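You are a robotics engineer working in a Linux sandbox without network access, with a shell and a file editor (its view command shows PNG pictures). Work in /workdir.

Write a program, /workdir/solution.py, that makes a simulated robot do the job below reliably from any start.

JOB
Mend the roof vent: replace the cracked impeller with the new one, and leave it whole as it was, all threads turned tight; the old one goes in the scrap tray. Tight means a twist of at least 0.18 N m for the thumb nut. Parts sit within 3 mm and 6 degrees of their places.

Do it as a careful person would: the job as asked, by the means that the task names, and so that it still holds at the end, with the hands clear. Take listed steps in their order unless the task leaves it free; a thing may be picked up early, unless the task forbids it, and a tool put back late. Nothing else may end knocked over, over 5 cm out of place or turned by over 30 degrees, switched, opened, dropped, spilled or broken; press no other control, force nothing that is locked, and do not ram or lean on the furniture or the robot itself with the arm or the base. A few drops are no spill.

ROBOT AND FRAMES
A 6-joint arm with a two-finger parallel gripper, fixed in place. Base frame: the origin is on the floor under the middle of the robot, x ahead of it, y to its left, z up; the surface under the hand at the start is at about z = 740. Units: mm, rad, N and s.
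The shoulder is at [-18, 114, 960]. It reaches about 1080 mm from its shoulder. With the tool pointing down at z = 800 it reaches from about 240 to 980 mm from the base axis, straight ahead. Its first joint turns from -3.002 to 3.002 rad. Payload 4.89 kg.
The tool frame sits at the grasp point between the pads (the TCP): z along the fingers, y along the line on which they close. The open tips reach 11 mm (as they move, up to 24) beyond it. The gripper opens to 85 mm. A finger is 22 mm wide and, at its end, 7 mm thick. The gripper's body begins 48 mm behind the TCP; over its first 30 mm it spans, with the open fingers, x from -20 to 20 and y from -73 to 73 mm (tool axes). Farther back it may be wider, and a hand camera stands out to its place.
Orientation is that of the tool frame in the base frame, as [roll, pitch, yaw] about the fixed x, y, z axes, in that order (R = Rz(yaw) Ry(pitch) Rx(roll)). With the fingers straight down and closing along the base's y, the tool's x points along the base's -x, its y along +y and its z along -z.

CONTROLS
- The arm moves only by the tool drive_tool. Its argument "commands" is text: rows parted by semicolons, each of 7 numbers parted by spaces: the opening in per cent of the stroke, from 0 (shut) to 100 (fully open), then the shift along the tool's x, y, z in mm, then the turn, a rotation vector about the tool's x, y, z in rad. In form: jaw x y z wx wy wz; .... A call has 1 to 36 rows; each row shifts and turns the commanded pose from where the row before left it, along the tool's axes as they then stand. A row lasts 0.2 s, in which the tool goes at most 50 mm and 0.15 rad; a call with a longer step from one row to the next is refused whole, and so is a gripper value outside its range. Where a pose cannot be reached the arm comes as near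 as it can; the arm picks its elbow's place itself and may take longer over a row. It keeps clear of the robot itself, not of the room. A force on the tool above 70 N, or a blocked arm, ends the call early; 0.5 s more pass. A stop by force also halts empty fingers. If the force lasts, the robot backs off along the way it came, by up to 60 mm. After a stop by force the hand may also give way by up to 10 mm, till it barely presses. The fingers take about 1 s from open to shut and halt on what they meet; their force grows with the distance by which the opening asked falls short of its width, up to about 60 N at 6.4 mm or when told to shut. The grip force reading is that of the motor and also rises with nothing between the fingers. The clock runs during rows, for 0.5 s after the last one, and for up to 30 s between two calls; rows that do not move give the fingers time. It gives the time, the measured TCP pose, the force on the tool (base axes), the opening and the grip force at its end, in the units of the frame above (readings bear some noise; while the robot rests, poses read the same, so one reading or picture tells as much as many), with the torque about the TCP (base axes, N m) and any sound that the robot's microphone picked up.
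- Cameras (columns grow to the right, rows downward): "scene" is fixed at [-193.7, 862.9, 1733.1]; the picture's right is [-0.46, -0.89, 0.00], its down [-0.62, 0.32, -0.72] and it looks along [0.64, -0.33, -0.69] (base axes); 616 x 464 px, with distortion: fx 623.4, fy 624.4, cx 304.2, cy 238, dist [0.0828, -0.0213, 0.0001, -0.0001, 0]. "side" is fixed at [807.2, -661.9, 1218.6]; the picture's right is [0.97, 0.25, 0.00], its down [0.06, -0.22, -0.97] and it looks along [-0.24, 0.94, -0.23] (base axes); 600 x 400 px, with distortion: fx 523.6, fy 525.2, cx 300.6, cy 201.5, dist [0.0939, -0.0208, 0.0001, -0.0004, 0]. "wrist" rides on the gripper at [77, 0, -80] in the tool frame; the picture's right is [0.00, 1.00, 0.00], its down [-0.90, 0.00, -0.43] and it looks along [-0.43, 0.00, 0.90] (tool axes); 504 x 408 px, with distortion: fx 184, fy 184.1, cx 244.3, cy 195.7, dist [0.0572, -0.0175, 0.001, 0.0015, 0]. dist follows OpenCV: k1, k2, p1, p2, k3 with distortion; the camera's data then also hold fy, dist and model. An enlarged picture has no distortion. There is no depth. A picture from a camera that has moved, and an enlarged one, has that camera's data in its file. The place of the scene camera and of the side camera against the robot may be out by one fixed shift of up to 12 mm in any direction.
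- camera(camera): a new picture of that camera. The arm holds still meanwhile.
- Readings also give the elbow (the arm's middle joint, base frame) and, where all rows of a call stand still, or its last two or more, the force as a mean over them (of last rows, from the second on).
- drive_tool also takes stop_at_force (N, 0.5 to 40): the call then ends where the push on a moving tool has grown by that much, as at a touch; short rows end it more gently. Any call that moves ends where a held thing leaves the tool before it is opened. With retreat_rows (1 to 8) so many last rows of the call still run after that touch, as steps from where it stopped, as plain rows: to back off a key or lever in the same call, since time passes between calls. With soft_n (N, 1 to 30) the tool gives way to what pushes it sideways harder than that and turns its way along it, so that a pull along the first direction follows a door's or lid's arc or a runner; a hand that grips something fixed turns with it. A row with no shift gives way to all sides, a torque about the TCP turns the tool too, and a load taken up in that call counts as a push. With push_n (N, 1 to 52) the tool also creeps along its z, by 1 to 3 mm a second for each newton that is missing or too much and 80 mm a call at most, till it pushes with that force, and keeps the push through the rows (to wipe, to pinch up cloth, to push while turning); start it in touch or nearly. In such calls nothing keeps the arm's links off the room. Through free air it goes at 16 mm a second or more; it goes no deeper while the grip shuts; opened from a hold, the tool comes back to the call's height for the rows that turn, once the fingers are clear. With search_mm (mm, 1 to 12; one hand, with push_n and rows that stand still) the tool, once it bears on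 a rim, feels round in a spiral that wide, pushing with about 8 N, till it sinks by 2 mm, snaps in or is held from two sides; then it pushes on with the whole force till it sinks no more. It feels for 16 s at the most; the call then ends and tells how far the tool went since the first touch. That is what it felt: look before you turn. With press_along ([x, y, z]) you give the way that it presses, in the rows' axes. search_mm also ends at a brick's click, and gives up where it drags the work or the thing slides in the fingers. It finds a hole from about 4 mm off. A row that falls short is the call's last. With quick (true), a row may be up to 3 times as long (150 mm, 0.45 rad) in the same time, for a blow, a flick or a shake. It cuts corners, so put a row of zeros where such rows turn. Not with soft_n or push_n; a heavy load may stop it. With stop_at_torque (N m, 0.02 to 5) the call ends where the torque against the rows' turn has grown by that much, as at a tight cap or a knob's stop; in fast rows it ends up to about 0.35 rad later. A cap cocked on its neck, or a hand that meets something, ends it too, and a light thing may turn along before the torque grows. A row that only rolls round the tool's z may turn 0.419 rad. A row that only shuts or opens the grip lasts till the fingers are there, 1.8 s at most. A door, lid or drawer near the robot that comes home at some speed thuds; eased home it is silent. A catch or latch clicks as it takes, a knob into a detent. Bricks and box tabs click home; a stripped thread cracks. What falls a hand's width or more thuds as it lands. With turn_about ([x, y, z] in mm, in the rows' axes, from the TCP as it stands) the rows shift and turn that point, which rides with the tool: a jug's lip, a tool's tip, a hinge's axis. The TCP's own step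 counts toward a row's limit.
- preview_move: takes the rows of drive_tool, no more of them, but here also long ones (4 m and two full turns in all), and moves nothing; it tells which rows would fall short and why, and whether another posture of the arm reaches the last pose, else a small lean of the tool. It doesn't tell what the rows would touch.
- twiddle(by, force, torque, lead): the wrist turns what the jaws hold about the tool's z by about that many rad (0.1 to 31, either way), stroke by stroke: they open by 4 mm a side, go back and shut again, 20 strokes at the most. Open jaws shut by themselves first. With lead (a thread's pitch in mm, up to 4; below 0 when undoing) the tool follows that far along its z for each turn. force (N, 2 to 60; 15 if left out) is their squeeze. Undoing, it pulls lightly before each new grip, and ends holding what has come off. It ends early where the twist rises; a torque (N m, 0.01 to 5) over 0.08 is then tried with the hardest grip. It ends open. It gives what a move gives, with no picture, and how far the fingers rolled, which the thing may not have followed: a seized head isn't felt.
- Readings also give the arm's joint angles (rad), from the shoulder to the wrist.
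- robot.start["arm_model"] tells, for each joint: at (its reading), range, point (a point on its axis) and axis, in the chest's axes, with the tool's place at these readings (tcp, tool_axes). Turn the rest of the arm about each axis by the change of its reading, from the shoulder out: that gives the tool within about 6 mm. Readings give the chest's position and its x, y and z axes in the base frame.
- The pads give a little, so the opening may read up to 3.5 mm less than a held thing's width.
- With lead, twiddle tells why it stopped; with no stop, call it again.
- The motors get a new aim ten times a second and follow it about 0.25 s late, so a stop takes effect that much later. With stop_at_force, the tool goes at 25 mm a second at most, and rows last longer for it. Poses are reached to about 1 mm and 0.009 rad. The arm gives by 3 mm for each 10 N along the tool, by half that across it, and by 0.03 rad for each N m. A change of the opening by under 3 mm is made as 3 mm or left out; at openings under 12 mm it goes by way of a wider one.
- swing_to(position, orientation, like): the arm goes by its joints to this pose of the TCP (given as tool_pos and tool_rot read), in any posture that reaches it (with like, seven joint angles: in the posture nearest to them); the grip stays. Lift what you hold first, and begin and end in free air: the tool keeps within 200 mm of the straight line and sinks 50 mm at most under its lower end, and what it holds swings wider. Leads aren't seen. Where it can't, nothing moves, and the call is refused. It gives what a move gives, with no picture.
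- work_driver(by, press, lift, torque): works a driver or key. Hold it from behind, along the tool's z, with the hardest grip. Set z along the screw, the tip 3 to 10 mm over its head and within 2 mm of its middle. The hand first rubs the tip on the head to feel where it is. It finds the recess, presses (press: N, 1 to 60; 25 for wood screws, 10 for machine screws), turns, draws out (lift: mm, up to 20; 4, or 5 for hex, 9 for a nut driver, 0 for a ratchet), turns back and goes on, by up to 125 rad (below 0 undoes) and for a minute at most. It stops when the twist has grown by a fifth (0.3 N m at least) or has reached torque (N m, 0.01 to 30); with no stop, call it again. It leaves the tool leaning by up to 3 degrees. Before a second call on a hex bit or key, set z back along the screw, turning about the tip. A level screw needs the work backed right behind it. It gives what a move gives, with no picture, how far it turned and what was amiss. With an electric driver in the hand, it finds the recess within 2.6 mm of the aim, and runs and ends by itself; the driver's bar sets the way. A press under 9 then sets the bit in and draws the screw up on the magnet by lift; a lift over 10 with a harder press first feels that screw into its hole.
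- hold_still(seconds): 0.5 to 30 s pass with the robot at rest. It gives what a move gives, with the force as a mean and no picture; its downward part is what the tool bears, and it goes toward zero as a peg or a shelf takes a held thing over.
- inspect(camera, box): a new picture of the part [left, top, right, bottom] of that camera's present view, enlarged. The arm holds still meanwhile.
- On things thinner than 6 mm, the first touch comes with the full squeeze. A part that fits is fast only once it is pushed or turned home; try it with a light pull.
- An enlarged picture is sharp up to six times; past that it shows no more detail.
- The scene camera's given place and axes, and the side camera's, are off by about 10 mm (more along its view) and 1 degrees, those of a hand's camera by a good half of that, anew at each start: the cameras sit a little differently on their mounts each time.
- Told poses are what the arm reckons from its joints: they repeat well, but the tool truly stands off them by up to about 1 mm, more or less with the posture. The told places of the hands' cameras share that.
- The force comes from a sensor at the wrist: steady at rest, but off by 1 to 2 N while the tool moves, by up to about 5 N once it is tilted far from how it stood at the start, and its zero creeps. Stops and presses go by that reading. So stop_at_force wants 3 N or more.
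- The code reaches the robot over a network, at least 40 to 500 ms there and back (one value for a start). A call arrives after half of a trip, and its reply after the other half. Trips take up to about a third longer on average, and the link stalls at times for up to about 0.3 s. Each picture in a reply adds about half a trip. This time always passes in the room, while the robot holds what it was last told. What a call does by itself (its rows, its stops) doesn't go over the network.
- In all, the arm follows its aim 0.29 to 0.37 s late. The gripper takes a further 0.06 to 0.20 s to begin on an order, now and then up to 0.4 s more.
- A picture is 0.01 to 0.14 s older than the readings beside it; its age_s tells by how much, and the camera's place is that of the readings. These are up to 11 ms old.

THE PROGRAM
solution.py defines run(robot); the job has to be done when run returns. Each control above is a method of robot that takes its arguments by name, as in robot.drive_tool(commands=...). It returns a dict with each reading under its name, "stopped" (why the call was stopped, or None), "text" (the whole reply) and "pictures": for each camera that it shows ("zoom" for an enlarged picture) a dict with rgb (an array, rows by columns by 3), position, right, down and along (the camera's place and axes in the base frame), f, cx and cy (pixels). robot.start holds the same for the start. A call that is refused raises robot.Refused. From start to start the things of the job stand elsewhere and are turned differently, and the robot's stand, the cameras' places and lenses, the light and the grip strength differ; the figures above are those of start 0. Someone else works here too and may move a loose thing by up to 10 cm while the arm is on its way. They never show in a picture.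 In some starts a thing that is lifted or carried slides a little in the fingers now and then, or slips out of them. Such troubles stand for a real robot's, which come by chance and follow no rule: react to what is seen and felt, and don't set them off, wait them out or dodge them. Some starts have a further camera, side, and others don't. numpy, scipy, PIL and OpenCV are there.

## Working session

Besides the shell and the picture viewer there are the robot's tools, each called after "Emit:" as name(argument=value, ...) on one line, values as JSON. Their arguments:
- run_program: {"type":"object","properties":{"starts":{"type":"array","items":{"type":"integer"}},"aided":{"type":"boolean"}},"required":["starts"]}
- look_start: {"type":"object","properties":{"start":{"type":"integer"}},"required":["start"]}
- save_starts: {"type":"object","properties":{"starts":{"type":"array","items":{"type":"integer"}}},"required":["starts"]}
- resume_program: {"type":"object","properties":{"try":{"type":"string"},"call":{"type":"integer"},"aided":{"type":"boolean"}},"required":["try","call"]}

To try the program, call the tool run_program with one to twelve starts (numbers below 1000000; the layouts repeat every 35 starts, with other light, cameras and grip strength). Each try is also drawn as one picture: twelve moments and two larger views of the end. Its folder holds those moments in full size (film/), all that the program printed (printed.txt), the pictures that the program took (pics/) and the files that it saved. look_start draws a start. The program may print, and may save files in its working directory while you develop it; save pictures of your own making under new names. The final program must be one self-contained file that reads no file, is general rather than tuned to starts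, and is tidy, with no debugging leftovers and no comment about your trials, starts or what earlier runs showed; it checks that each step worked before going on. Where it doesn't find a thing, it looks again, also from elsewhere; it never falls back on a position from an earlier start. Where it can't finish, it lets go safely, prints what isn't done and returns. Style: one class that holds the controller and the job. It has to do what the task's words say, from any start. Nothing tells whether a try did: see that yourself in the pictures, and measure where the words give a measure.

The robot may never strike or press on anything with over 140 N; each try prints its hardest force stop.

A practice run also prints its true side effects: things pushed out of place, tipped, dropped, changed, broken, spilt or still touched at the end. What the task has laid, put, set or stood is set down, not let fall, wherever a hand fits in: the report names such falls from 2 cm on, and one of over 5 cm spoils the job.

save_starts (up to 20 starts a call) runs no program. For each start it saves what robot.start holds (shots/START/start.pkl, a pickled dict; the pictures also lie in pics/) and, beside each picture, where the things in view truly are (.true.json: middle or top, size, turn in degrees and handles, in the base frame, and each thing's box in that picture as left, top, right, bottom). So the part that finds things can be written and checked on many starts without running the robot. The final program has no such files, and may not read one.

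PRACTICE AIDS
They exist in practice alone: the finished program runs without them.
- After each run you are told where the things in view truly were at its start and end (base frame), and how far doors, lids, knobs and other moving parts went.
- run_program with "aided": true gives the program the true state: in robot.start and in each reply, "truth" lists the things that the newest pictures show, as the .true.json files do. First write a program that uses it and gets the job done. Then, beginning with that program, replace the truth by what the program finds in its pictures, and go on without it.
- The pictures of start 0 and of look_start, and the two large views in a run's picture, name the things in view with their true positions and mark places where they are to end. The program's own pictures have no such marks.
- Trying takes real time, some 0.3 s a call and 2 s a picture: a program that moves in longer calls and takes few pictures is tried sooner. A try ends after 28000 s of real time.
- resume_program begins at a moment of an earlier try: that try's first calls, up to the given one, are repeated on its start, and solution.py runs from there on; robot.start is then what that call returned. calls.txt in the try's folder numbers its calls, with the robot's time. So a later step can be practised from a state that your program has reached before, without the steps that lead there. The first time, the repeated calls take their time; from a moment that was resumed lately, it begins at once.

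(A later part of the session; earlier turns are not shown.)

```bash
        things, points = np.array(things), apply(tool, HAND)[:, None]
        beside = norm(points[..., :2] - things[:, :2], axis=2) - things[:, 2]
        return np.maximum(beside, points[..., 2] - things[:, 3]).min()

    def stance(self, part, pose):
        """The tool pose that grips the part at this pose, in reach and clear of its neighbours."""
        tilt = tilt_and_yaw(pose)[0]
        upright = pose_of(pose[:3, 3], tilt if norm(tilt) > 0.07 else (0, 0, 0))
        rise = max(self.bench + SEAT[NUT] + HEADROOM + part.height - pose[2, 3], 45)

        def gripping(roll, lean):
            bite = part.bite - 11 * np.sin(lean)
            return (upright @ pose_of(-bite / 2 * UP, (self.facing(pose[:3, 3]) + roll) * UP)
                    @ pose_of(turn=(0, -lean, 0))
                    @ pose_of((tip_reach(part.waist) - bite / 2) * UP) @ TOOL_DOWN)

        def merit(choice):
            tool = gripping(*choice)
            short = max(self.stretch(raised(tool, height)) for height in (0, rise)) - MAX_STRETCH
            room = 12 if self.off_axis(pose) < 5 else min(self.clearance(part, tool), 12)
            return room - 10 * max(short, 0) - 2 * abs(choice[0]) - 20 * choice[1]

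        return gripping(*max(product(np.linspace(-2.4, 2.4, 17), np.arange(0, 0.6, 0.05)), key=merit))

    def hover(self, part, pose):
        """The tool pose over a part from which it is measured and then taken."""
        return raised(self.stance(part, pose), 45)

    def close_on(self, part):
        self.jaws(0)
        if abs(self.width - part.waist) > 3.5:
            self.jaws(part.waist + 16)
            raise RuntimeError(f"the fingers missed the {part.name}")
        self.held, self.grip = part, inv(self.tool) @ self.where[part]

    def release(self, gap=14):
        part, self.held = self.held, None
        self.where[part] = self.tool @ self.grip
        self.jaws(part.waist + gap)

    def grasp(self, part):
        """Comes down on a part that has just been found and grips it."""
        pose = self.where[part]
        goal = self.stance(part, pose)
        approach = (part.bite + 8) * pose[:3, 2]
        self.move(pose_of(approach) @ goal)
        if self.feel(goal[:3, 3] - self.aim[:3, 3], 2.5) and norm(
                self.tool[:3, 3] - goal[:3, 3]) > 3:
            raise RuntimeError(f"the fingers met something on their way to the {part.name}")
        self.close_on(part)

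    def resists(self):
        """Whether the held part withstands a light pull. If not, it ends a little raised."""
        self.rest()
        slack, height = self.thrust, self.aim[2, 3]
        for _ in range(4):
            self.nudge(1.6)
            if self.thrust < slack - 4.5:
                self.nudge(height - self.aim[2, 3])
                return True
        return False

    def take(self, part):
        """Grips a part that has just been found, frees it from the vent and lifts it."""
        fitted = self.off_axis(self.where[part]) < 5
        self.grasp(part)
        self.fastened.discard(part)
        if fitted and part == NUT:
            self.unscrew()
        elif fitted:
            self.pull_off()
        self.rise()

    def rise(self):
        self.move(self.within_reach(raised(self.aim, max(self.travel_height() - self.aim[2, 3], 0))))

    def pull_off(self):
        self.rest()
        slack = self.thrust
        self.nudge(16)
        if self.thrust < slack - 15:
            self.nudge(-16)
            raise RuntimeError(f"the {self.held.name} does not come off")

    def check_grip(self):
        """Measures how the held part sits in the fingers."""
        fit = self.sight(self.held, self.tool @ self.grip, 14)
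        if not fit:
            raise RuntimeError(f"the {self.held.name} is out of place in the fingers")
        grip = inv(self.tool) @ fit.pose
        if self.held in (COWL, NUT):
            grip = grip @ pose_of(turn=yaw_of(inv(grip) @ self.grip) * UP)
        self.grip = grip

    def holding_at(self, foot, yaw):
        """The tool pose that holds the part upright, with its foot at this position."""
        return pose_of(foot + self.held.height * UP, yaw * UP) @ inv(self.grip)

    def yaw_for_roll(self, position, roll=0.0):
        """The held part's yaw when it is over this position with the wrist at this roll."""
        return yaw_of(self.pointing_down(position, roll) @ self.grip)

    def set_down(self, spot):
        """Lowers the held part from close over the spot. Lets go only if it stands there."""
        self.move(self.within_reach(self.holding_at(spot + 45 * UP, self.yaw_for_roll(spot))))
        touched = self.feel(-35 * UP, 5) or self.feel(-18 * UP)
        if not touched or self.underside() > spot[2] + 6:
            self.rise()
            return False
        self.release()
        return True

    def park(self):
        """Stands the held part on a bare spot of the bench."""
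        for _ in range(3):
            spot = self.clear_spot(self.held)
            self.block_spot(spot, self.held.radius)
            self.travel(self.holding_at(spot + 45 * UP, self.yaw_for_roll(spot)))
            try:
                self.check_grip()
            except RuntimeError as trouble:
                print(f"{trouble}; setting it down by feel")
            if self.set_down(spot):
                return
        raise RuntimeError(f"the {self.held.name} could not be stood on the bench")

    def scrap(self):
        """Stands the held impeller in the middle of the tray."""
        self.find_tray()
        for _ in range(3):
            spot = self.tray[:3, 3] + TRAY_FLOOR * UP
            self.travel(self.holding_at(spot + 80 * UP, self.yaw_for_roll(spot)))
            self.find_tray()
            if norm(self.tray[:2, 3] - spot[:2]) < 12:
                self.check_grip()
                if self.set_down(spot):
                    return
        raise RuntimeError("the cracked impeller could not be stood in the tray")

    def lower_onto_vent(self, yaw, entry, rest):
        """Brings the held part down the vent's axis until its foot bears at the rest height.

        entry is the height at which a part that is not centred would come to bear instead.
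        """
        self.travel(self.holding_at(self.vent + (SEAT[NUT] + HEADROOM) * UP, yaw()))
        self.check_grip()
        self.move(self.holding_at(self.vent + (entry + 5) * UP, yaw()))
        enough = self.bench + min((entry + rest) / 2, rest + 3)
        touched = self.feel((rest - 4 - entry - 5) * UP)
        if touched and self.underside() > enough:
            down = (self.tool[:3, :3].T @ -UP).tolist()
            self.follow([self.aim] * 5, push_n=8, search_mm=5, press_along=down)
            self.aim = self.tool.copy()
            touched = self.feel((self.bench + rest - 4 - self.underside()) * UP)
        if not touched or self.underside() > enough:
            raise RuntimeError(f"the {self.held.name} did not go onto the vent")

    # ---- The nut ----

    def regrip_nut(self, roll):
        """Lets go of the nut on its thread, rolls the wrist and takes it again on its axis."""
        self.release(10)
        top = max(self.where[NUT][2, 3], self.bench + SEAT[NUT])
        self.where[NUT] = pose_of((*self.vent[:2], top))
        goal = self.pointing_down(self.where[NUT][:3, 3] + (tip_reach(NUT.waist) - NUT.bite) * UP, roll)
        self.move(goal @ pose_of(turn=(roll - self.roll_of(self.aim)) * UP))
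        self.spin(roll - self.roll_of(self.aim), 0.4)
        self.close_on(NUT)

    def unscrew(self):
        for _ in range(20):
            self.spin(SWING - self.roll_of(self.aim), 0.4, PITCH)
            if not self.resists():
                return
            self.regrip_nut(-SWING)
        raise RuntimeError("the thumb nut does not come off its thread")

    def bear_down(self, force):
        """Presses lightly on the held part. Returns how far the aim went down for it."""
        self.rest()
        slack, height = self.thrust, self.aim[2, 3]
        while self.thrust < slack + force and height - self.aim[2, 3] < 5:
            self.nudge(-0.7)
        return self.tool[2, 3] - self.aim[2, 3]

    def start_thread(self):
        """Sets the nut on the spindle, turns it back to settle, then on until it holds."""
        self.lower_onto_vent(lambda: self.yaw_for_roll(self.vent, SWING - 1.2),
                             SPINDLE_TIP, THREAD_START)
        axis = pose_of(self.vent)
        for _ in range(3):
            preload = self.bear_down(3)
            self.spin(SWING - self.roll_of(self.aim), 0.14, 0, axis)
            if self.spin(-2 * SWING, 0.14, PITCH, axis, stop_at_torque=0.15):
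                self.spin(SWING - self.roll_of(self.aim), 0.14, PITCH, axis)
                break
            self.nudge(preload)
            if self.resists():
                return
            self.feel(-10 * UP)
        raise RuntimeError("the thumb nut did not take its thread")

    def screw_on(self):
        """Runs the nut down stroke by stroke, slowly near its seat, and turns it tight."""
        self.start_thread()
        for _ in range(16):
            self.regrip_nut(SWING)
            gap = self.where[NUT][2, 3] - self.bench - SEAT[NUT]
            if self.spin(0.8 - 2 * SWING, 0.4 if gap > 2.5 else 0.1, PITCH, stop_at_torque=0.09):
                if self.tighten():
                    self.release()
                    self.fastened.add(NUT)
                    return
        raise RuntimeError("the thumb nut does not get tight")

    def tighten(self):
        """Turns on in small steps until the twist is reached, if the wrist's range allows."""
        while self.roll_of(self.aim) > -SWING - 0.1:
            self.spin(-0.025 if self.twist - self.idle_twist > 0.1 else -0.05, 0.1)
            if self.twist - self.idle_twist >= TIGHT:
                return True
        return False

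    # ---- The job ----

    def fit_impeller(self):
        """Slides the new impeller down the spindle, its blades where the old one's were."""
        def yaw():
            natural = self.yaw_for_roll(self.vent)
            return natural + wrap(self.blade_yaw - natural, BLADE_GAP)

        self.lower_onto_vent(yaw, SPINDLE_TIP, SEAT[NEW] - NEW.height)
        self.release()

    def snap_on(self):
        """Sets the cowl on the housing, turned as it was, pushes it home and tries it."""
        self.lower_onto_vent(lambda: 0.0, HOUSING_TOP + 2, SEAT[COWL] - COWL.height + 2.3)
        self.rest()
        slack, height = self.thrust, self.aim[2, 3]
        while self.thrust < slack + 48 and height - self.aim[2, 3] < 32:
            self.nudge(-2.5)
            if "snap" in self.reply["text"]:
                break
        for _ in range(4):
            self.nudge((self.thrust - slack) * 0.3)
        if not self.resists():
            raise RuntimeError("the cowl did not snap on")
        self.release()
        self.fastened.add(COWL)

    def parked(self, part, pose):
        return (self.off_axis(pose) > part.radius + 100 and tilt_of(pose) < 0.12
                and abs(pose[2, 3] - self.bench - part.height) < 3)

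    def scrapped(self, part, pose):
        self.find_tray()
        x, y, top = apply(inv(self.tray), pose[:3, 3])
        return (max(abs(x), abs(y)) < TRAY_SIDE / 2 - part.radius + 4
                and top < TRAY_FLOOR + part.height + 4)

    def secured(self, part, pose):
        return part in self.fastened and self.seated(part, pose)

    def let_go(self):
        """Frees the hand without dropping anything, and lifts it clear."""
        if self.held and self.off_axis(self.tool @ self.grip) < 5 and self.resists():
            self.release()
        self.rise()
        if self.held:
            self.park()
            self.rise()

    def bring(self, part, deliver, arrived):
        """Takes and delivers the part until a look at it shows that it has arrived."""
        for attempt in range(ATTEMPTS + 1):
            try:
                self.let_go()
                if deliver == self.park and attempt == 0:
                    self.survey()
                pose = self.find(part)
                self.idle_twist = self.twist
                if part == OLD and self.blade_yaw is None:
                    self.blade_yaw = yaw_of(pose)
                if arrived(part, pose):
                    return
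                if attempt < ATTEMPTS:
                    self.take(part)
                    deliver()
            except RuntimeError as trouble:
                print(f"Setback: {trouble}")
        raise RuntimeError(f"the {part.name} did not get to its place")

    def mend(self):
        self.measure_vent()
        self.bring(COWL, self.park, self.parked)
        for part in (NUT, OLD):
            self.where[part] = pose_of(self.vent + SEAT[part] * UP)
        self.bring(NUT, self.park, self.parked)
        self.bring(OLD, self.scrap, self.scrapped)
        self.bring(NEW, self.fit_impeller, self.seated)
        self.bring(NUT, self.screw_on, self.secured)
        self.bring(COWL, self.snap_on, self.secured)
        self.travel(self.pointing_down(self.beside_vent(-200, 0, 280)))
        print("done")


def run(robot):
    VentRepair(robot).mend()
E
cat > dev/debug.py <<'E'

# ======== DEV WRAPPER ========
import time as _time, traceback as _tb, pickle as _pk
np.set_printoptions(precision=2, suppress=True, linewidth=200)
_LOG = open('log.txt', 'w', buffering=1)
def _log(*a): print(*a, file=_LOG)
class _Spy:
    def __init__(s, r): s.r = r; s.start = r.start; s.Refused = r.Refused; s.n = 0; s.truth = {}; s.t = 0
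    def __getattr__(s, name):
        def call(**k):
            s.n += 1
            rep = getattr(s.r, name)(**k)
            for t in rep.get('truth', []) or []: s.truth[t['name']] = t
            if 'tool_pos' in rep and name not in ('camera', 'inspect'):
                s.t = rep['t']
                who = [f.name for f in _tb.extract_stack()[:-1] if f.name not in ('<module>','run','mend','follow','_wrapped')][-3:]
                extra = [l[:75] for l in rep['text'].split('\n') if l.split(':')[0] not in ('t','tool_pos','tool_rot','wrist_force','torque','width','grip_force','joint angles','elbow','chest position','chest axes',"joints allow a turn about the tool's z of",'mean force')]
                _log(f"{s.n} t{rep['t']}", '/'.join(who), rep['tool_pos'], rep['tool_rot'], 'F', rep['wrist_force'], 'Tz', rep['torque'][2], 'w', rep['width'], *extra)
            return rep
        return call
_TRUE = {'cowl': 'vent cowl'}
_CNT = [0]
def _desc(p): return f"{p[:3,3]} tilt {np.degrees(tilt_of(p)):.1f} yaw {np.degrees(yaw_of(p)):.1f}"
class _Dev(VentRepair):
    def match(s, view, part, guess, *a, **k):
        t0 = _time.process_time(); fit = super().match(view, part, guess, *a, **k); _CNT[0] += 1
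        tr = s.robot.truth.get(_TRUE.get(part.name, part.name))
        _log(f"  MATCH#{_CNT[0]} {s.robot.n} {part.name} {view.camera} held={bool(s.held)} guess {guess[:3,3]} ->", f"q {fit.quality:.2f} n {len(fit.points)} {_desc(fit.pose)}" if fit else None, f"cpu {_time.process_time()-t0:.1f}", tr and f"TRUE {tr['centre'][:2]} {tr['foot_top_z'][1]} tilt {tr['tilt']} yaw {tr['yaw']}")
        st = {k: getattr(s, k) for k in ('tool', 'width', 'bench', 'vent', 'mount', 'held', 'grip')}; st['held'] = s.held and s.held.name
        v = {k: x for k, x in vars(view).items() if k not in ('tensor', 'rgb')}; v['png'] = cv2.imencode('.png', view.rgb)[1].tobytes()
        _pk.dump(dict(state=st, view=v, part=part.name, guess=guess, pose=fit and fit.pose, q=fit and fit.quality, truth=tr), open(f'm{_CNT[0]:03d}.pkl', 'wb'))
        return fit
    def adjust(s, fits, top=None):
        k = super().adjust(fits, top); _log('  ADJUST', k, s.mount[:3, 3], np.degrees(Rotation.from_matrix(s.mount[:3, :3]).as_rotvec())); return k
    def check_grip(s):
        g = s.grip; super().check_grip(); d = inv(g) @ s.grip
        _log('  GRIP', s.held.name, 'pos', s.grip[:3, 3], 'change', s.grip[:3, 3] - g[:3, 3], 'rot', np.degrees(Rotation.from_matrix(s.grip[:3, :3] @ g[:3, :3].T).as_rotvec()))
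    def spot_tray(s, view):
        r = super().spot_tray(view); _log('  TRAY', r, s.tray is not None and _desc(s.tray), s.robot.truth.get('scrap', {}).get('top')); return r
    def bring(s, part, deliver, *a):
        _log('==== BRING', part.name, deliver.__name__, 'call', s.robot.n); return super().bring(part, deliver, *a)
_print = print
def run(robot):
    global print
    spy = _Spy(robot)
    def print(*a, **k):
        if k: return _print(*a, **k)
        _print(f'[{spy.n} t{spy.t}]', *a); _print('PRINT', *a, file=_LOG)
    _Dev(spy).mend()
E
cat > dev/build.sh <<'E'
cd /workdir; cat dev/main.py dev/debug.py > solution.py; python3 -c "import ast;ast.parse(open('solution.py').read())"
E
cat > dev/off.py <<'E'
import sys,pickle,json,glob,time; sys.path.insert(0,'/workdir/dev')
import main as M; from main import *; from mont import mont
np.set_printoptions(precision=2, suppress=True, linewidth=200)
class Fake:
    def __init__(s,n): s.start=pickle.load(open(f'/workdir/shots/{n}/start.pkl','rb'))
def pic(f):
    d=json.load(open(f[:-4]+'.json')); d['rgb']=cv2.imread(f)[:,:,::-1]; return d
PARTS={p.name:p for p in (COWL,NUT,OLD,NEW)}
def loadm(f):
    d=pickle.load(open(f,'rb')); j=VentRepair(Fake(0)); vars(j).update(d['state']); j.held=PARTS.get(j.held)
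    v=SimpleNamespace(**d['view']); v.rgb=cv2.imdecode(np.frombuffer(v.png,np.uint8),1); return j,j.with_edges(v),PARTS[d['part']],d
def draw(j,v,part,pose,txt=''):
    im=v.rgb[:,:,::-1].copy()
    if pose is not None:
        _,px,n=j.outline(v,part,pose); ok=np.isfinite(j.snap(v,px,n,1.5))
        for p,o in zip(px,ok): cv2.circle(im,tuple(np.round(p*16).astype(int)),14,(0,255,0) if o else (255,0,255),-1,cv2.LINE_AA,4)
    cv2.putText(im,txt,(4,14),0,0.45,(0,255,255),1); return im
def desc(p): return f"{p[:3,3]} tilt {np.degrees(tilt_of(p)):.1f} yaw {np.degrees(yaw_of(p)):.1f}"
E
cat > dev/t4.py <<'E'
from off import *
for s in range(35):
    j=VentRepair(Fake(s)); v=j.lenses['scene']
    tr=[t for t in json.load(open(f'/workdir/shots/{s}/pics/000_scene.true.json'))['things'] if t['name']=='vent cowl']
    b=j.blobs(v,COWL,j.arm_axis,1100)
    print(s,[int(norm(p[:2,3]-tr[0]['centre'][:2])) for p in b] if tr else None,end='; ')
print()
e=pose_of([1.02,-2.69,-4.25],np.radians([0.41,-0.21,-0.71]))
for f,part,g,w in [('005_start1/pics/043',NUT,(490,615,829),85),('005_start1/pics/058',NUT,(494,611,826),28),('007_start1/pics/085',NUT,(492,611,888),28),('007_start1/pics/093',NUT,(320,570,753),40),('007_start1/pics/125',OLD,(492,611,892),28),('007_start1/pics/133',OLD,(620,469,782),40),('008_start1/pics/147',NEW,(357,739,778),40),('008_start1/pics/153',NEW,(491,611,877),28),('004_start1/pics/003',COWL,(491,611,877),85)]:
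    j=VentRepair(Fake(1)); j.mount=e; j.width=w
    v=j.with_edges(j.view_of('wrist',pic(f'/workdir/runs/{f}_zoom.png'))); j.tool=v.told@inv(j.told_mount)
    t=time.time(); fit=j.match(v,part,pose_of(g)); print(f,part.name,fit and (round(fit.quality,2),desc(fit.pose)),round(time.time()-t,1))
E
cd dev; python3 t4.py
```

```text
0 [621, 23, 216, 185, 516]; 1 [436, 7, 390, 348, 345]; 2 [626, 370, 440, 493, 419]; 3 [302, 279, 265, 19, 693]; 4 [241, 804, 808, 12, 670]; 5 [526, 466, 465, 347, 343]; 6 [291, 262, 243, 501, 524]; 7 [240, 766, 187, 206, 180]; 8 [548, 503, 498, 494, 5]; 9 [258, 17, 229, 235, 240]; 10 [606, 446, 442, 441, 437]; 11 [507, 31, 418, 413, 412]; 12 [248, 25, 765, 217, 213]; 13 [183, 156, 600, 604, 139]; 14 [464, 504, 3, 519, 371]; 15 [725, 722, 284, 249, 15]; 16 [459, 389, 594, 598, 13]; 17 [601, 660, 499, 686, 683]; 18 [286, 15, 442, 241, 247]; 19 [9, 727, 728, 612, 260]; 20 [496, 499, 379, 375, 36]; 21 [17, 22, 710, 828, 833]; 22 [275, 652, 649, 245, 225]; 23 [561, 417, 35, 359, 84]; 24 [490, 487, 340, 338, 423]; 25 [631, 630, 569, 571, 568]; 26 [646, 547, 508, 564, 526]; 27 [576, 521, 468, 467, 10]; 28 [419, 566, 499, 528, 611]; 29 [581, 22, 257, 487, 339]; 30 [574, 417, 670, 300, 296]; 31 [552, 461, 457, 454, 456]; 32 [545, 466, 30, 317, 277]; 33 [289, 354, 3, 2, 222]; 34 [625, 629, 548, 510, 505]; 
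005_start1/pics/043 thumb nut (np.float64(0.86), '[492.96 613.19 823.78] tilt 2.1 yaw 2.1') 0.2
005_start1/pics/058 thumb nut (np.float64(0.89), '[492.04 611.77 827.1 ] tilt 0.1 yaw -4.7') 0.2
007_start1/pics/085 thumb nut (np.float64(0.76), '[491.31 610.78 890.94] tilt 1.0 yaw 27.6') 0.3
007_start1/pics/093 thumb nut None 0.3
007_start1/pics/125 cracked impeller (np.float64(0.84), '[491.93 612.21 891.59] tilt 0.4 yaw -45.0') 0.2
007_start1/pics/133 cracked impeller (np.float64(0.61), '[620.07 470.91 780.97] tilt 0.3 yaw 32.8') 0.6
008_start1/pics/147 new impeller (np.float64(0.88), '[357.44 740.22 777.66] tilt 0.2 yaw 17.7') 0.2
008_start1/pics/153 new impeller (np.float64(0.91), '[491.08 612.62 876.45] tilt 0.2 yaw 17.1') 0.2
004_start1/pics/003 cowl (np.float64(0.92), '[491.98 612.04 872.84] tilt 0.1 yaw 8.6') 0.4
```

```bash
cd /workdir; wc -l dev/*.py; cat dev/main.py
```

```text
   44 dev/base.py
   49 dev/debug.py
   16 dev/e1.py
   15 dev/e10.py
   18 dev/e2.py
    9 dev/e3.py
   23 dev/e4.py
   23 dev/e5.py
   18 dev/e6.py
   19 dev/e7.py
   18 dev/e8.py
   11 dev/e9.py
   79 dev/fitlib.py
 1025 dev/main.py
    9 dev/mm.py
   26 dev/mont.py
   18 dev/off.py
   12 dev/t1.py
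   20 dev/t2.py
   30 dev/t3.py
   12 dev/t4.py
 1494 total
"""Mend the roof vent: cowl off, nut off, impellers swapped, nut tight, cowl snapped on.

Lengths are in mm, angles in rad, poses are 4 x 4 matrices in the base frame. A part's own
frame sits in the middle of its top face, with z up along its axis.
"""
from collections import namedtuple
from itertools import product
from types import SimpleNamespace

import cv2
import numpy as np
from numpy.linalg import inv, norm
from scipy.optimize import least_squares
from scipy.spatial.transform import Rotation

# radius and height: the whole part. waist: the width of the cylinder that is gripped. bite: how
# far the fingertips reach down it. rings: its circular edges as (radius, height, the half that
# shows). hues: its colour in degrees, or None for dull and dark.
Part = namedtuple("Part", "name radius height waist bite rings hues")
BORED_TOP = ((13, 0, "all"), (14, -1.1, "all"), (5.3, 0, "all"), (4.3, -1.1, "far"))
KNOB = ((13.1, 0, "all"), (14.9, -2.2, "far"), (14.9, -21.4, "near"))
ORANGE, BRASS, RED = (9, 30), (31, 65), (-20, 9)
COWL = Part("cowl", 74, 85, 30, 19, KNOB, None)
NUT = Part("thumb nut", 14, 13, 28, 11, BORED_TOP + ((14, -12.5, "near"),), BRASS)
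OLD = Part("cracked impeller", 47, 38, 28, 16, BORED_TOP, None)
NEW = Part("new impeller", 47, 38, 28, 16, BORED_TOP, ORANGE)
COWL_RIM = -36.4
BLADE_GAP = 2 * np.pi / 5
BLADE_ROOT, BLADE_TIP, BLADE_LEVEL, BLADE_TWIST = (14, 8.7), (46, 16.8), -28.3, 0.394

# Heights over the bench: the top of each part in its place, and the vent's own features.
SEAT = {COWL: 133, NUT: 87, OLD: 74, NEW: 74}
SPINDLE_TIP, THREAD_START, HOUSING_TOP, PLATE_TOP = 84, 81.3, 60, 10
HOUSING_RADIUS = 66
TRAY_SIDE, TRAY_RIM, TRAY_FLOOR = 140, 30, 4
PITCH = 1.25
TIGHT = 0.32  # N m

STROKE = 85
SWING = 2.7  # the wrist's roll to either side of its middle
MAX_STRETCH = 808  # from shoulder to wrist, short of a straight elbow
HAND = np.array([(x * s, y * t, z) for s in (-1, 1) for t in (-1, 1)
                 for x, y, z in ((11, 30, 23), (15, 50, -15), (20, 64, -45))]
                + [(x, y, -58) for x in (60, 100) for y in (-20, 20)])
TOOL_DOWN = np.diag([-1.0, 1.0, -1.0, 1.0])
UP = np.array([0.0, 0.0, 1.0])
HEADROOM = 15
CELL = 4
ATTEMPTS = 6


def pose_of(position=(0, 0, 0), turn=(0, 0, 0)):
    """The pose with this position and rotation vector."""
    pose = np.eye(4)
    pose[:3, :3] = Rotation.from_rotvec(turn).as_matrix()
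    pose[:3, 3] = position
    return pose


def raised(pose, height):
    return pose_of(height * UP) @ pose


def apply(pose, points):
    return points @ pose[:3, :3].T + pose[:3, 3]


def wrap(angle, period=2 * np.pi):
    return (angle + period / 2) % period - period / 2


def tilt_and_yaw(pose):
    """Splits a rotation into a yaw and the level rotation vector that tilts it afterwards."""
    axis = np.cross(UP, pose[:3, 2])
    tilt = axis * np.arctan2(norm(axis), pose[2, 2]) / max(norm(axis), 1e-9)
    level = pose_of(turn=-tilt) @ pose
    return tilt, np.arctan2(level[1, 0], level[0, 0])


def tilt_of(pose):
    return norm(tilt_and_yaw(pose)[0])


def yaw_of(pose):
    return tilt_and_yaw(pose)[1]


def tip_reach(width):
    """How far the fingertips stand beyond the TCP at this opening."""
    return np.interp(width, (0, 28, 40, 60, 85), (24, 23.5, 22.3, 19, 11))


def arc(radius, height, angles):
    """Points and tangents of a level circle."""
    cos, sin, zero = np.cos(angles), np.sin(angles), np.zeros_like(angles)
    return np.c_[radius * cos, radius * sin, height + zero], np.c_[-sin, cos, zero]


def line(start, end, count):
    """Points and tangents of a straight edge, short of its corners."""
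    start, span = np.asarray(start, float), np.subtract(end, start)
    shares = np.linspace(0.2, 0.8, count)[:, None]
    return start + shares * span, np.tile(span / norm(span), (count, 1))


def project(view, points):
    seen = apply(inv(view.pose), points)
    flat = seen[..., :2] / np.maximum(seen[..., 2:], 1)
    square = np.minimum((flat ** 2).sum(-1, keepdims=True), 4)
    return flat * (1 + view.dist[0] * square + view.dist[1] * square ** 2) * view.f + view.centre


def sample(image, pixels):
    """The image at a two-dimensional array of pixels."""
    return cv2.remap(image, pixels.astype(np.float32), None, cv2.INTER_LINEAR)


def has_hue(rgb, hues):
    hsv = cv2.cvtColor(rgb.astype(np.float32) / 255, cv2.COLOR_RGB2HSV)
    hue = wrap(hsv[..., 0], 360)
    return (hue > hues[0]) & (hue <= hues[1]) & (hsv[..., 1] > 0.33) & (hsv[..., 2] > 0.12)


class VentRepair:
    """The arm's controller, its eyes and the job. A step that fails raises RuntimeError."""

    def __init__(self, robot):
        self.robot = robot
        self.read(robot.start)
        self.aim = self.tool.copy()  # the commanded pose
        self.opening = 100.0
        self.arm_axis = np.add(robot.start["chest position"], robot.start["arm_model"]["point"][0])
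        self.mount = np.eye(4)  # the wrist camera's true pose in its told one
        self.lenses = {name: self.view_of(name, picture)
                       for name, picture in robot.start["pictures"].items()}
        self.told_mount = inv(self.tool) @ self.lenses["wrist"].told
        self.bench = 740.0
        self.vent = None  # the spindle's axis, at the height of the bench
        self.tray = None
        self.where = {}  # each part's last known pose
        self.held = None
        self.grip = None  # the held part's pose in the tool frame
        self.floor = None  # map of the free bench
        self.blade_yaw = None
        self.fastened = set()

    # ---- Arm ----

    def read(self, reply):
        self.reply = reply
        self.tool = pose_of(reply["tool_pos"],
                            Rotation.from_euler("xyz", reply["tool_rot"]).as_rotvec())
        self.width = reply["width"]
        self.thrust = reply["wrist_force"][2]
        self.twist = reply["torque"][2]

    def follow(self, path, **guard):
        """Runs through the poses, one a row. Returns whether it was stopped on the way."""
        for first in range(0, len(path), 36):
            poses = [self.aim] + path[first:first + 36]
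            rows = []
            for before, after in zip(poses, poses[1:]):
                step = inv(before) @ after
                row = [self.opening, *step[:3, 3], *Rotation.from_matrix(step[:3, :3]).as_rotvec()]
                rows.append(" ".join(f"{value:.5f}" for value in row))
            self.read(self.robot.drive_tool(commands="; ".join(rows), **guard))
            self.aim = poses[-1].copy()
            stopped = self.reply["stopped"] or ""
            if "row's line" in stopped:
                way = np.linspace(poses[0][:3, 3], poses[-1][:3, 3], 500)
                self.aim[:3, 3] = way[norm(way - self.tool[:3, 3], axis=1).argmin()]
            elif stopped or "out of reach" in self.reply["text"]:
                self.aim = self.tool.copy()
            if self.held and self.width < self.held.waist / 4:
                part, self.held = self.held, None
                self.where[part] = self.tool @ self.grip
                raise RuntimeError(f"the {part.name} slipped out of the fingers")
            if stopped:
                return True
        return False

    def rest(self):
        self.follow([self.aim] * 3)

    def jaws(self, width):
        self.opening = 100 * width / STROKE
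        self.follow([self.aim])

    def facing(self, position):
        """The heading of the arm's plane with the wrist over this position."""
        x, y = (position - self.arm_axis)[:2]
        return np.arctan2(y, x) - np.arcsin(134 / max(np.hypot(x, y), 200))

    def stretch(self, pose):
        """The distance from the shoulder to the first wrist joint at this tool pose."""
        wrist = pose[:3, 3] - 242 * pose[:3, 2]
        facing = self.facing(wrist)
        ahead = np.array([np.cos(facing), np.sin(facing), 0])
        lean = np.arctan2(pose[:3, 2] @ ahead, -pose[2, 2])
        wrist -= self.arm_axis
        return np.hypot(wrist @ ahead - 100 * np.cos(lean), wrist[2] - 100 * np.sin(lean))

    def within_reach(self, pose):
        """The pose, leaning outward about the TCP as far as it takes to reach it."""
        facing = self.facing(pose[:3, 3])
        for lean in np.arange(0, 0.8, 0.02):
            leaning = pose_of(turn=lean * np.array([np.sin(facing), -np.cos(facing), 0])) @ pose
            leaning[:3, 3] = pose[:3, 3]
            if self.stretch(leaning) <= MAX_STRETCH:
                return leaning
        raise RuntimeError("a place is out of reach")

    def pointing_down(self, position, roll=0.0, lean=0.0):
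        """The tool at this position, its camera toward the robot unless it is rolled."""
        heading = self.facing(position) + roll
        return pose_of(position, heading * UP) @ pose_of(turn=(0, -lean, 0)) @ TOOL_DOWN

    def roll_of(self, pose):
        return wrap(yaw_of(pose @ TOOL_DOWN) - self.facing(pose[:3, 3]))

    def leg(self, start, end):
        """Poses from start to end, eased in and out, with the wrist inside its range."""
        ends = np.array([[*pose[:3, 3], *tilt_and_yaw(pose @ TOOL_DOWN)[0],
                          self.facing(pose[:3, 3]) + self.roll_of(pose)] for pose in (start, end)])
        span = ends[1] - ends[0]
        rows = max(norm(span[:3]) / 28, (norm(span[3:6]) + abs(span[6])) / 0.11)
        shares = np.linspace(0, 1, int(rows) + 3)[1:]
        shares -= 0.3 * np.sin(2 * np.pi * shares) / (2 * np.pi)
        return [pose_of(state[:3], state[3:6]) @ pose_of(turn=state[6] * UP) @ TOOL_DOWN
                for state in ends[0] + shares[:, None] * span]

    def move(self, *stations):
        """Goes through free air by way of the stations and comes to rest at the last."""
        path = [self.aim]
        for station in stations:
            path += self.leg(path[-1], station)
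        goal = path[-1]
        path = path[1:]
        for _ in range(3):
            if self.follow(path + [goal] * 2):
                raise RuntimeError("the arm was stopped: " + self.reply["stopped"])
            miss = inv(self.aim) @ self.tool
            if norm(self.tool[:3, 3] - goal[:3, 3]) < 2:
                turn = Rotation.from_matrix(miss[:3, :3]).as_rotvec()
                self.aim = self.aim @ pose_of(0.2 * miss[:3, 3], 0.2 * turn)
                return
            self.rest()
            if norm(self.tool[:3, 3] - self.aim[:3, 3]) > 2:
                self.aim = self.tool.copy()
            path = self.leg(self.aim, goal)
        raise RuntimeError("the arm did not get to its goal")

    def travel_height(self):
        """The TCP's height at which the hand and its load pass over everything."""
        tops = [pose[2, 3] for part, pose in self.where.items() if part != self.held]
        top = max(tops + [self.bench + (SPINDLE_TIP if self.where else SEAT[COWL])])
        hang = self.tool[2, 3] - self.underside() if self.held else tip_reach(0)
        return top + hang + HEADROOM

    def travel(self, goal):
        """Goes up, across and down to the goal; straight there if it lies above or below."""
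        stations = []
        if norm(goal[:2, 3] - self.aim[:2, 3]) > 20:
            height = self.travel_height()
            stations = [raised(pose, height - pose[2, 3]) for pose in (self.aim, goal)
                        if pose[2, 3] < height - 1]
        self.move(*map(self.within_reach, stations + [goal]))

    def feel(self, shift, step=1.5):
        """Shifts the hand slowly until it touches something. Returns whether it did."""
        shares = np.linspace(0, 1, int(norm(shift) / step) + 2)[1:]
        return self.follow([pose_of(share * shift) @ self.aim for share in shares], stop_at_force=4)

    def nudge(self, height):
        """Aims higher or lower, whatever the hand bears on, and reads the force at rest."""
        shares = np.linspace(0, 1, int(abs(height) / 2) + 2)[1:]
        self.follow([raised(self.aim, share * height) for share in (*shares, 1, 1)])

    def spin(self, angle, step, pitch=0.0, axis=None, **guard):
        """Turns the hand anticlockwise, seen from above, about its own axis or the one given."""
        axis = self.aim @ TOOL_DOWN if axis is None else axis
        offset = inv(axis) @ self.aim
        angles = np.linspace(0, angle, int(abs(angle) / step) + 2)[1:]
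        return self.follow([axis @ pose_of(pitch * a / (2 * np.pi) * UP, a * UP) @ offset
                            for a in angles], **guard)

    # ---- Pictures ----

    def view_of(self, camera, picture):
        told = np.eye(4)
        told[:3] = np.array([picture[key] for key in ("right", "down", "along", "position")]).T
        return SimpleNamespace(
            camera=camera, rgb=np.ascontiguousarray(picture["rgb"]), told=told,
            pose=told @ self.mount if camera == "wrist" else told,
            f=np.array([picture["f"], picture.get("fy", picture["f"])]),
            centre=np.array([picture["cx"], picture["cy"]]), dist=picture.get("dist", (0, 0)))

    def look(self, camera="wrist"):
        return self.view_of(camera, self.robot.camera(camera=camera)["pictures"][camera])

    def zoom(self, camera, point, radius):
        """An enlarged view of the ball with this radius about the point, with its edges."""
        lens = self.lenses[camera]
        if camera == "wrist":
            lens.pose = self.tool @ self.told_mount @ self.mount
        size = np.array(lens.rgb.shape[1::-1])
        depth = max(apply(inv(lens.pose), point)[2], radius)
        half = size / 2 * np.clip(2 * lens.f[1] * radius / depth / size[1], 1 / 7, 1)
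        middle = np.clip(project(lens, point), half, size - half)
        box = [int(round(value)) for value in (*(middle - half), *(middle + half))]
        view = self.view_of(camera, self.robot.inspect(camera=camera, box=box)["pictures"]["zoom"])
        return self.with_edges(view)

    @staticmethod
    def with_edges(view):
        """Adds the colour structure tensor, as (xx, yy, xy), and the level of its noise."""
        smooth = cv2.GaussianBlur(16 * np.sqrt(view.rgb.astype(np.float32)), (0, 0), 1.2)
        dx, dy = (cv2.Sobel(smooth, cv2.CV_32F, *order) / 8 for order in ((1, 0), (0, 1)))
        view.tensor = np.dstack([(dx * dx).sum(2), (dy * dy).sum(2), (dx * dy).sum(2)])
        view.noise = 2.5 * np.median(view.tensor[..., :2].sum(2)) + 0.2
        return view

    def in_sight(self, view, points):
        """Which of the points are in the picture and not behind the gripper."""
        pixels = project(view, points)
        shown = ((pixels > 3) & (pixels < np.array(view.rgb.shape[1::-1]) - 4)).all(-1)
        if view.camera != "wrist":
< truncated lines 351-701 >
...fit]
        if len(fits) < 5:
            raise RuntimeError("the cowl did not show from all sides")
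        knob = self.adjust(fits)
        self.jaws(0)
        self.move(self.within_reach(self.pointing_down(knob + (tip_reach(0) + 15) * UP)))
        touched = self.feel(-30 * UP)
        top = self.tool[2, 3] - tip_reach(0)
        self.move(self.within_reach(raised(self.aim, 25)))
        if not touched:
            raise RuntimeError("the fingers did not meet the cowl's knob")
        knob = self.adjust(fits, top)
        self.bench = top - SEAT[COWL]
        self.vent = np.array([*knob[:2], self.bench])
        self.where[COWL] = pose_of(knob)

    # ---- Handling parts ----

    def off_axis(self, pose):
        return norm(pose[:2, 3] - self.vent[:2])

    def seated(self, part, pose):
        return (self.off_axis(pose) < 2.5 and tilt_of(pose) < 0.07
                and abs(pose[2, 3] - self.bench - SEAT[part]) < 1.6)

    def underside(self):
        """The height of the held part's foot."""
        return apply(self.tool @ self.grip, -self.held.height * UP)[2]

    def clearance(self, part, tool):
        """The least distance from the hand to the known things, other than this part."""
        things = [(*self.vent[:2], HOUSING_RADIUS, self.bench + HOUSING_TOP)]
        for other, pose in self.where.items():
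            if other != part:
                x, y, top = pose[:3, 3]
                things += [(x, y, other.waist / 2, top), (x, y, other.radius, top - 21)]
        if self.tray is not None:
            for along, side in product(np.linspace(-68, 68, 12), (-68, 68)):
                for point in ((along, side, 0), (side, along, 0)):
                    things.append((*apply(self.tray, np.array(point))[:2], 4, self.bench + TRAY_RIM))
        things, points = np.array(things), apply(tool, HAND)[:, None]
        beside = norm(points[..., :2] - things[:, :2], axis=2) - things[:, 2]
        return np.maximum(beside, points[..., 2] - things[:, 3]).min()

    def stance(self, part, pose):
        """The tool pose that grips the part at this pose, in reach and clear of its neighbours."""
        tilt = tilt_and_yaw(pose)[0]
        upright = pose_of(pose[:3, 3], tilt if norm(tilt) > 0.07 else (0, 0, 0))
        rise = max(self.bench + SEAT[NUT] + HEADROOM + part.height - pose[2, 3], 45)

        def gripping(roll, lean):
            bite = part.bite - 11 * np.sin(lean)
            return (upright @ pose_of(-bite / 2 * UP, (self.facing(pose[:3, 3]) + roll) * UP)
                    @ pose_of(turn=(0, -lean, 0))
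                    @ pose_of((tip_reach(part.waist) - bite / 2) * UP) @ TOOL_DOWN)

        def merit(choice):
            tool = gripping(*choice)
            short = max(self.stretch(raised(tool, height)) for height in (0, rise)) - MAX_STRETCH
            room = 12 if self.off_axis(pose) < 5 else min(self.clearance(part, tool), 12)
            return room - 10 * max(short, 0) - 2 * abs(choice[0]) - 20 * choice[1]

        return gripping(*max(product(np.linspace(-2.4, 2.4, 17), np.arange(0, 0.6, 0.05)), key=merit))

    def hover(self, part, pose):
        """The tool pose over a part from which it is measured and then taken."""
        return raised(self.stance(part, pose), 45)

    def close_on(self, part):
        self.jaws(0)
        if abs(self.width - part.waist) > 3.5:
            self.jaws(part.waist + 16)
            raise RuntimeError(f"the fingers missed the {part.name}")
        self.held, self.grip = part, inv(self.tool) @ self.where[part]

    def release(self, gap=14):
        part, self.held = self.held, None
        self.where[part] = self.tool @ self.grip
        self.jaws(part.waist + gap)

    def grasp(self, part):
        """Comes down on a part that has just been found and grips it."""
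        pose = self.where[part]
        goal = self.stance(part, pose)
        approach = (part.bite + 8) * pose[:3, 2]
        self.move(pose_of(approach) @ goal)
        if self.feel(goal[:3, 3] - self.aim[:3, 3], 2.5) and norm(
                self.tool[:3, 3] - goal[:3, 3]) > 3:
            raise RuntimeError(f"the fingers met something on their way to the {part.name}")
        self.close_on(part)

    def resists(self):
        """Whether the held part withstands a light pull. If not, it ends a little raised."""
        self.rest()
        slack, height = self.thrust, self.aim[2, 3]
        for _ in range(4):
            self.nudge(1.6)
            if self.thrust < slack - 4.5:
                self.nudge(height - self.aim[2, 3])
                return True
        return False

    def take(self, part):
        """Grips a part that has just been found, frees it from the vent and lifts it."""
        fitted = self.off_axis(self.where[part]) < 5
        self.grasp(part)
        self.fastened.discard(part)
        if fitted and part == NUT:
            self.unscrew()
        elif fitted:
            self.pull_off()
        self.rise()

    def rise(self):
        self.move(self.within_reach(raised(self.aim, max(self.travel_height() - self.aim[2, 3], 0))))

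    def pull_off(self):
        self.rest()
        slack = self.thrust
        self.nudge(16)
        if self.thrust < slack - 15:
            self.nudge(-16)
            raise RuntimeError(f"the {self.held.name} does not come off")

    def check_grip(self):
        """Measures how the held part sits in the fingers."""
        fit = self.sight(self.held, self.tool @ self.grip, 14)
        if not fit:
            raise RuntimeError(f"the {self.held.name} is out of place in the fingers")
        grip = inv(self.tool) @ fit.pose
        if self.held in (COWL, NUT):
            grip = grip @ pose_of(turn=yaw_of(inv(grip) @ self.grip) * UP)
        self.grip = grip

    def holding_at(self, foot, yaw):
        """The tool pose that holds the part upright, with its foot at this position."""
        return pose_of(foot + self.held.height * UP, yaw * UP) @ inv(self.grip)

    def yaw_for_roll(self, position, roll=0.0):
        """The held part's yaw when it is over this position with the wrist at this roll."""
        return yaw_of(self.pointing_down(position, roll) @ self.grip)

    def set_down(self, spot):
        """Lowers the held part from close over the spot. Lets go only if it stands there."""
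        self.move(self.within_reach(self.holding_at(spot + 45 * UP, self.yaw_for_roll(spot))))
        touched = self.feel(-35 * UP, 5) or self.feel(-18 * UP)
        if not touched or self.underside() > spot[2] + 6:
            self.rise()
            return False
        self.release()
        return True

    def park(self):
        """Stands the held part on a bare spot of the bench."""
        for _ in range(3):
            spot = self.clear_spot(self.held)
            self.block_spot(spot, self.held.radius)
            self.travel(self.holding_at(spot + 45 * UP, self.yaw_for_roll(spot)))
            try:
                self.check_grip()
            except RuntimeError as trouble:
                print(f"{trouble}; setting it down by feel")
            if self.set_down(spot):
                return
        raise RuntimeError(f"the {self.held.name} could not be stood on the bench")

    def scrap(self):
        """Stands the held impeller in the middle of the tray."""
        self.find_tray()
        for _ in range(3):
            spot = self.tray[:3, 3] + TRAY_FLOOR * UP
            self.travel(self.holding_at(spot + 80 * UP, self.yaw_for_roll(spot)))
            self.find_tray()
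            if norm(self.tray[:2, 3] - spot[:2]) < 12:
                self.check_grip()
                if self.set_down(spot):
                    return
        raise RuntimeError("the cracked impeller could not be stood in the tray")

    def lower_onto_vent(self, yaw, entry, rest):
        """Brings the held part down the vent's axis until its foot bears at the rest height.

        entry is the height at which a part that is not centred would come to bear instead.
        """
        self.travel(self.holding_at(self.vent + (SEAT[NUT] + HEADROOM) * UP, yaw()))
        self.check_grip()
        self.move(self.holding_at(self.vent + (entry + 5) * UP, yaw()))
        enough = self.bench + min((entry + rest) / 2, rest + 3)
        touched = self.feel((rest - 4 - entry - 5) * UP)
        if touched and self.underside() > enough:
            down = (self.tool[:3, :3].T @ -UP).tolist()
            self.follow([self.aim] * 5, push_n=8, search_mm=5, press_along=down)
            self.aim = self.tool.copy()
            touched = self.feel((self.bench + rest - 4 - self.underside()) * UP)
        if not touched or self.underside() > enough:
            raise RuntimeError(f"the {self.held.name} did not go onto the vent")

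    # ---- The nut ----

    def regrip_nut(self, roll):
        """Lets go of the nut on its thread, rolls the wrist and takes it again on its axis."""
        self.release(10)
        top = max(self.where[NUT][2, 3], self.bench + SEAT[NUT])
        self.where[NUT] = pose_of((*self.vent[:2], top))
        goal = self.pointing_down(self.where[NUT][:3, 3] + (tip_reach(NUT.waist) - NUT.bite) * UP, roll)
        self.move(goal @ pose_of(turn=(roll - self.roll_of(self.aim)) * UP))
        self.spin(roll - self.roll_of(self.aim), 0.4)
        self.close_on(NUT)

    def unscrew(self):
        for _ in range(20):
            self.spin(SWING - self.roll_of(self.aim), 0.4, PITCH)
            if not self.resists():
                return
            self.regrip_nut(-SWING)
        raise RuntimeError("the thumb nut does not come off its thread")

    def bear_down(self, force):
        """Presses lightly on the held part. Returns how far the aim went down for it."""
        self.rest()
        slack, height = self.thrust, self.aim[2, 3]
        while self.thrust < slack + force and height - self.aim[2, 3] < 5:
            self.nudge(-0.7)
        return self.tool[2, 3] - self.aim[2, 3]

    def start_thread(self):
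        """Sets the nut on the spindle, turns it back to settle, then on until it holds."""
        self.lower_onto_vent(lambda: self.yaw_for_roll(self.vent, SWING - 1.2),
                             SPINDLE_TIP, THREAD_START)
        axis = pose_of(self.vent)
        for _ in range(3):
            preload = self.bear_down(3)
            self.spin(SWING - self.roll_of(self.aim), 0.14, 0, axis)
            if self.spin(-2 * SWING, 0.14, PITCH, axis, stop_at_torque=0.15):
                self.spin(SWING - self.roll_of(self.aim), 0.14, PITCH, axis)
                break
            self.nudge(preload)
            if self.resists():
                return
            self.feel(-10 * UP)
        raise RuntimeError("the thumb nut did not take its thread")

    def screw_on(self):
        """Runs the nut down stroke by stroke, slowly near its seat, and turns it tight."""
        self.start_thread()
        for _ in range(16):
            self.regrip_nut(SWING)
            gap = self.where[NUT][2, 3] - self.bench - SEAT[NUT]
            if self.spin(0.8 - 2 * SWING, 0.4 if gap > 2.5 else 0.1, PITCH, stop_at_torque=0.09):
                if self.tighten():
                    self.release()
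                    self.fastened.add(NUT)
                    return
        raise RuntimeError("the thumb nut does not get tight")

    def tighten(self):
        """Turns on in small steps until the twist is reached, if the wrist's range allows."""
        while self.roll_of(self.aim) > -SWING - 0.1:
            self.spin(-0.025 if self.twist - self.idle_twist > 0.1 else -0.05, 0.1)
            if self.twist - self.idle_twist >= TIGHT:
                return True
        return False

    # ---- The job ----

    def fit_impeller(self):
        """Slides the new impeller down the spindle, its blades where the old one's were."""
        def yaw():
            natural = self.yaw_for_roll(self.vent)
            return natural + wrap(self.blade_yaw - natural, BLADE_GAP)

        self.lower_onto_vent(yaw, SPINDLE_TIP, SEAT[NEW] - NEW.height)
        self.release()

    def snap_on(self):
        """Sets the cowl on the housing, turned as it was, pushes it home and tries it."""
        self.lower_onto_vent(lambda: 0.0, HOUSING_TOP + 2, SEAT[COWL] - COWL.height + 2.3)
        self.rest()
        slack, height = self.thrust, self.aim[2, 3]
        while self.thrust < slack + 48 and height - self.aim[2, 3] < 32:
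            self.nudge(-2.5)
            if "snap" in self.reply["text"]:
                break
        for _ in range(4):
            self.nudge((self.thrust - slack) * 0.3)
        if not self.resists():
            raise RuntimeError("the cowl did not snap on")
        self.release()
        self.fastened.add(COWL)

    def parked(self, part, pose):
        return (self.off_axis(pose) > part.radius + 100 and tilt_of(pose) < 0.12
                and abs(pose[2, 3] - self.bench - part.height) < 3)

    def scrapped(self, part, pose):
        self.find_tray()
        x, y, top = apply(inv(self.tray), pose[:3, 3])
        return (max(abs(x), abs(y)) < TRAY_SIDE / 2 - part.radius + 4
                and top < TRAY_FLOOR + part.height + 4)

    def secured(self, part, pose):
        return part in self.fastened and self.seated(part, pose)

    def let_go(self):
        """Frees the hand without dropping anything, and lifts it clear."""
        if self.held and self.off_axis(self.tool @ self.grip) < 5 and self.resists():
            self.release()
        self.rise()
        if self.held:
            self.park()
            self.rise()

    def bring(self, part, deliver, arrived):
        """Takes and delivers the part until a look at it shows that it has arrived."""
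        for attempt in range(ATTEMPTS + 1):
            try:
                self.let_go()
                if deliver == self.park and attempt == 0:
                    self.survey()
                pose = self.find(part)
                self.idle_twist = self.twist
                if part == OLD and self.blade_yaw is None:
                    self.blade_yaw = yaw_of(pose)
                if arrived(part, pose):
                    return
                if attempt < ATTEMPTS:
                    self.take(part)
                    deliver()
            except RuntimeError as trouble:
                print(f"Setback: {trouble}")
        raise RuntimeError(f"the {part.name} did not get to its place")

    def mend(self):
        self.measure_vent()
        self.bring(COWL, self.park, self.parked)
        for part in (NUT, OLD):
            self.where[part] = pose_of(self.vent + SEAT[part] * UP)
        self.bring(NUT, self.park, self.parked)
        self.bring(OLD, self.scrap, self.scrapped)
        self.bring(NEW, self.fit_impeller, self.seated)
        self.bring(NUT, self.screw_on, self.secured)
        self.bring(COWL, self.snap_on, self.secured)
        self.travel(self.pointing_down(self.beside_vent(-200, 0, 280)))
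        print("done")


def run(robot):
    VentRepair(robot).mend()
```

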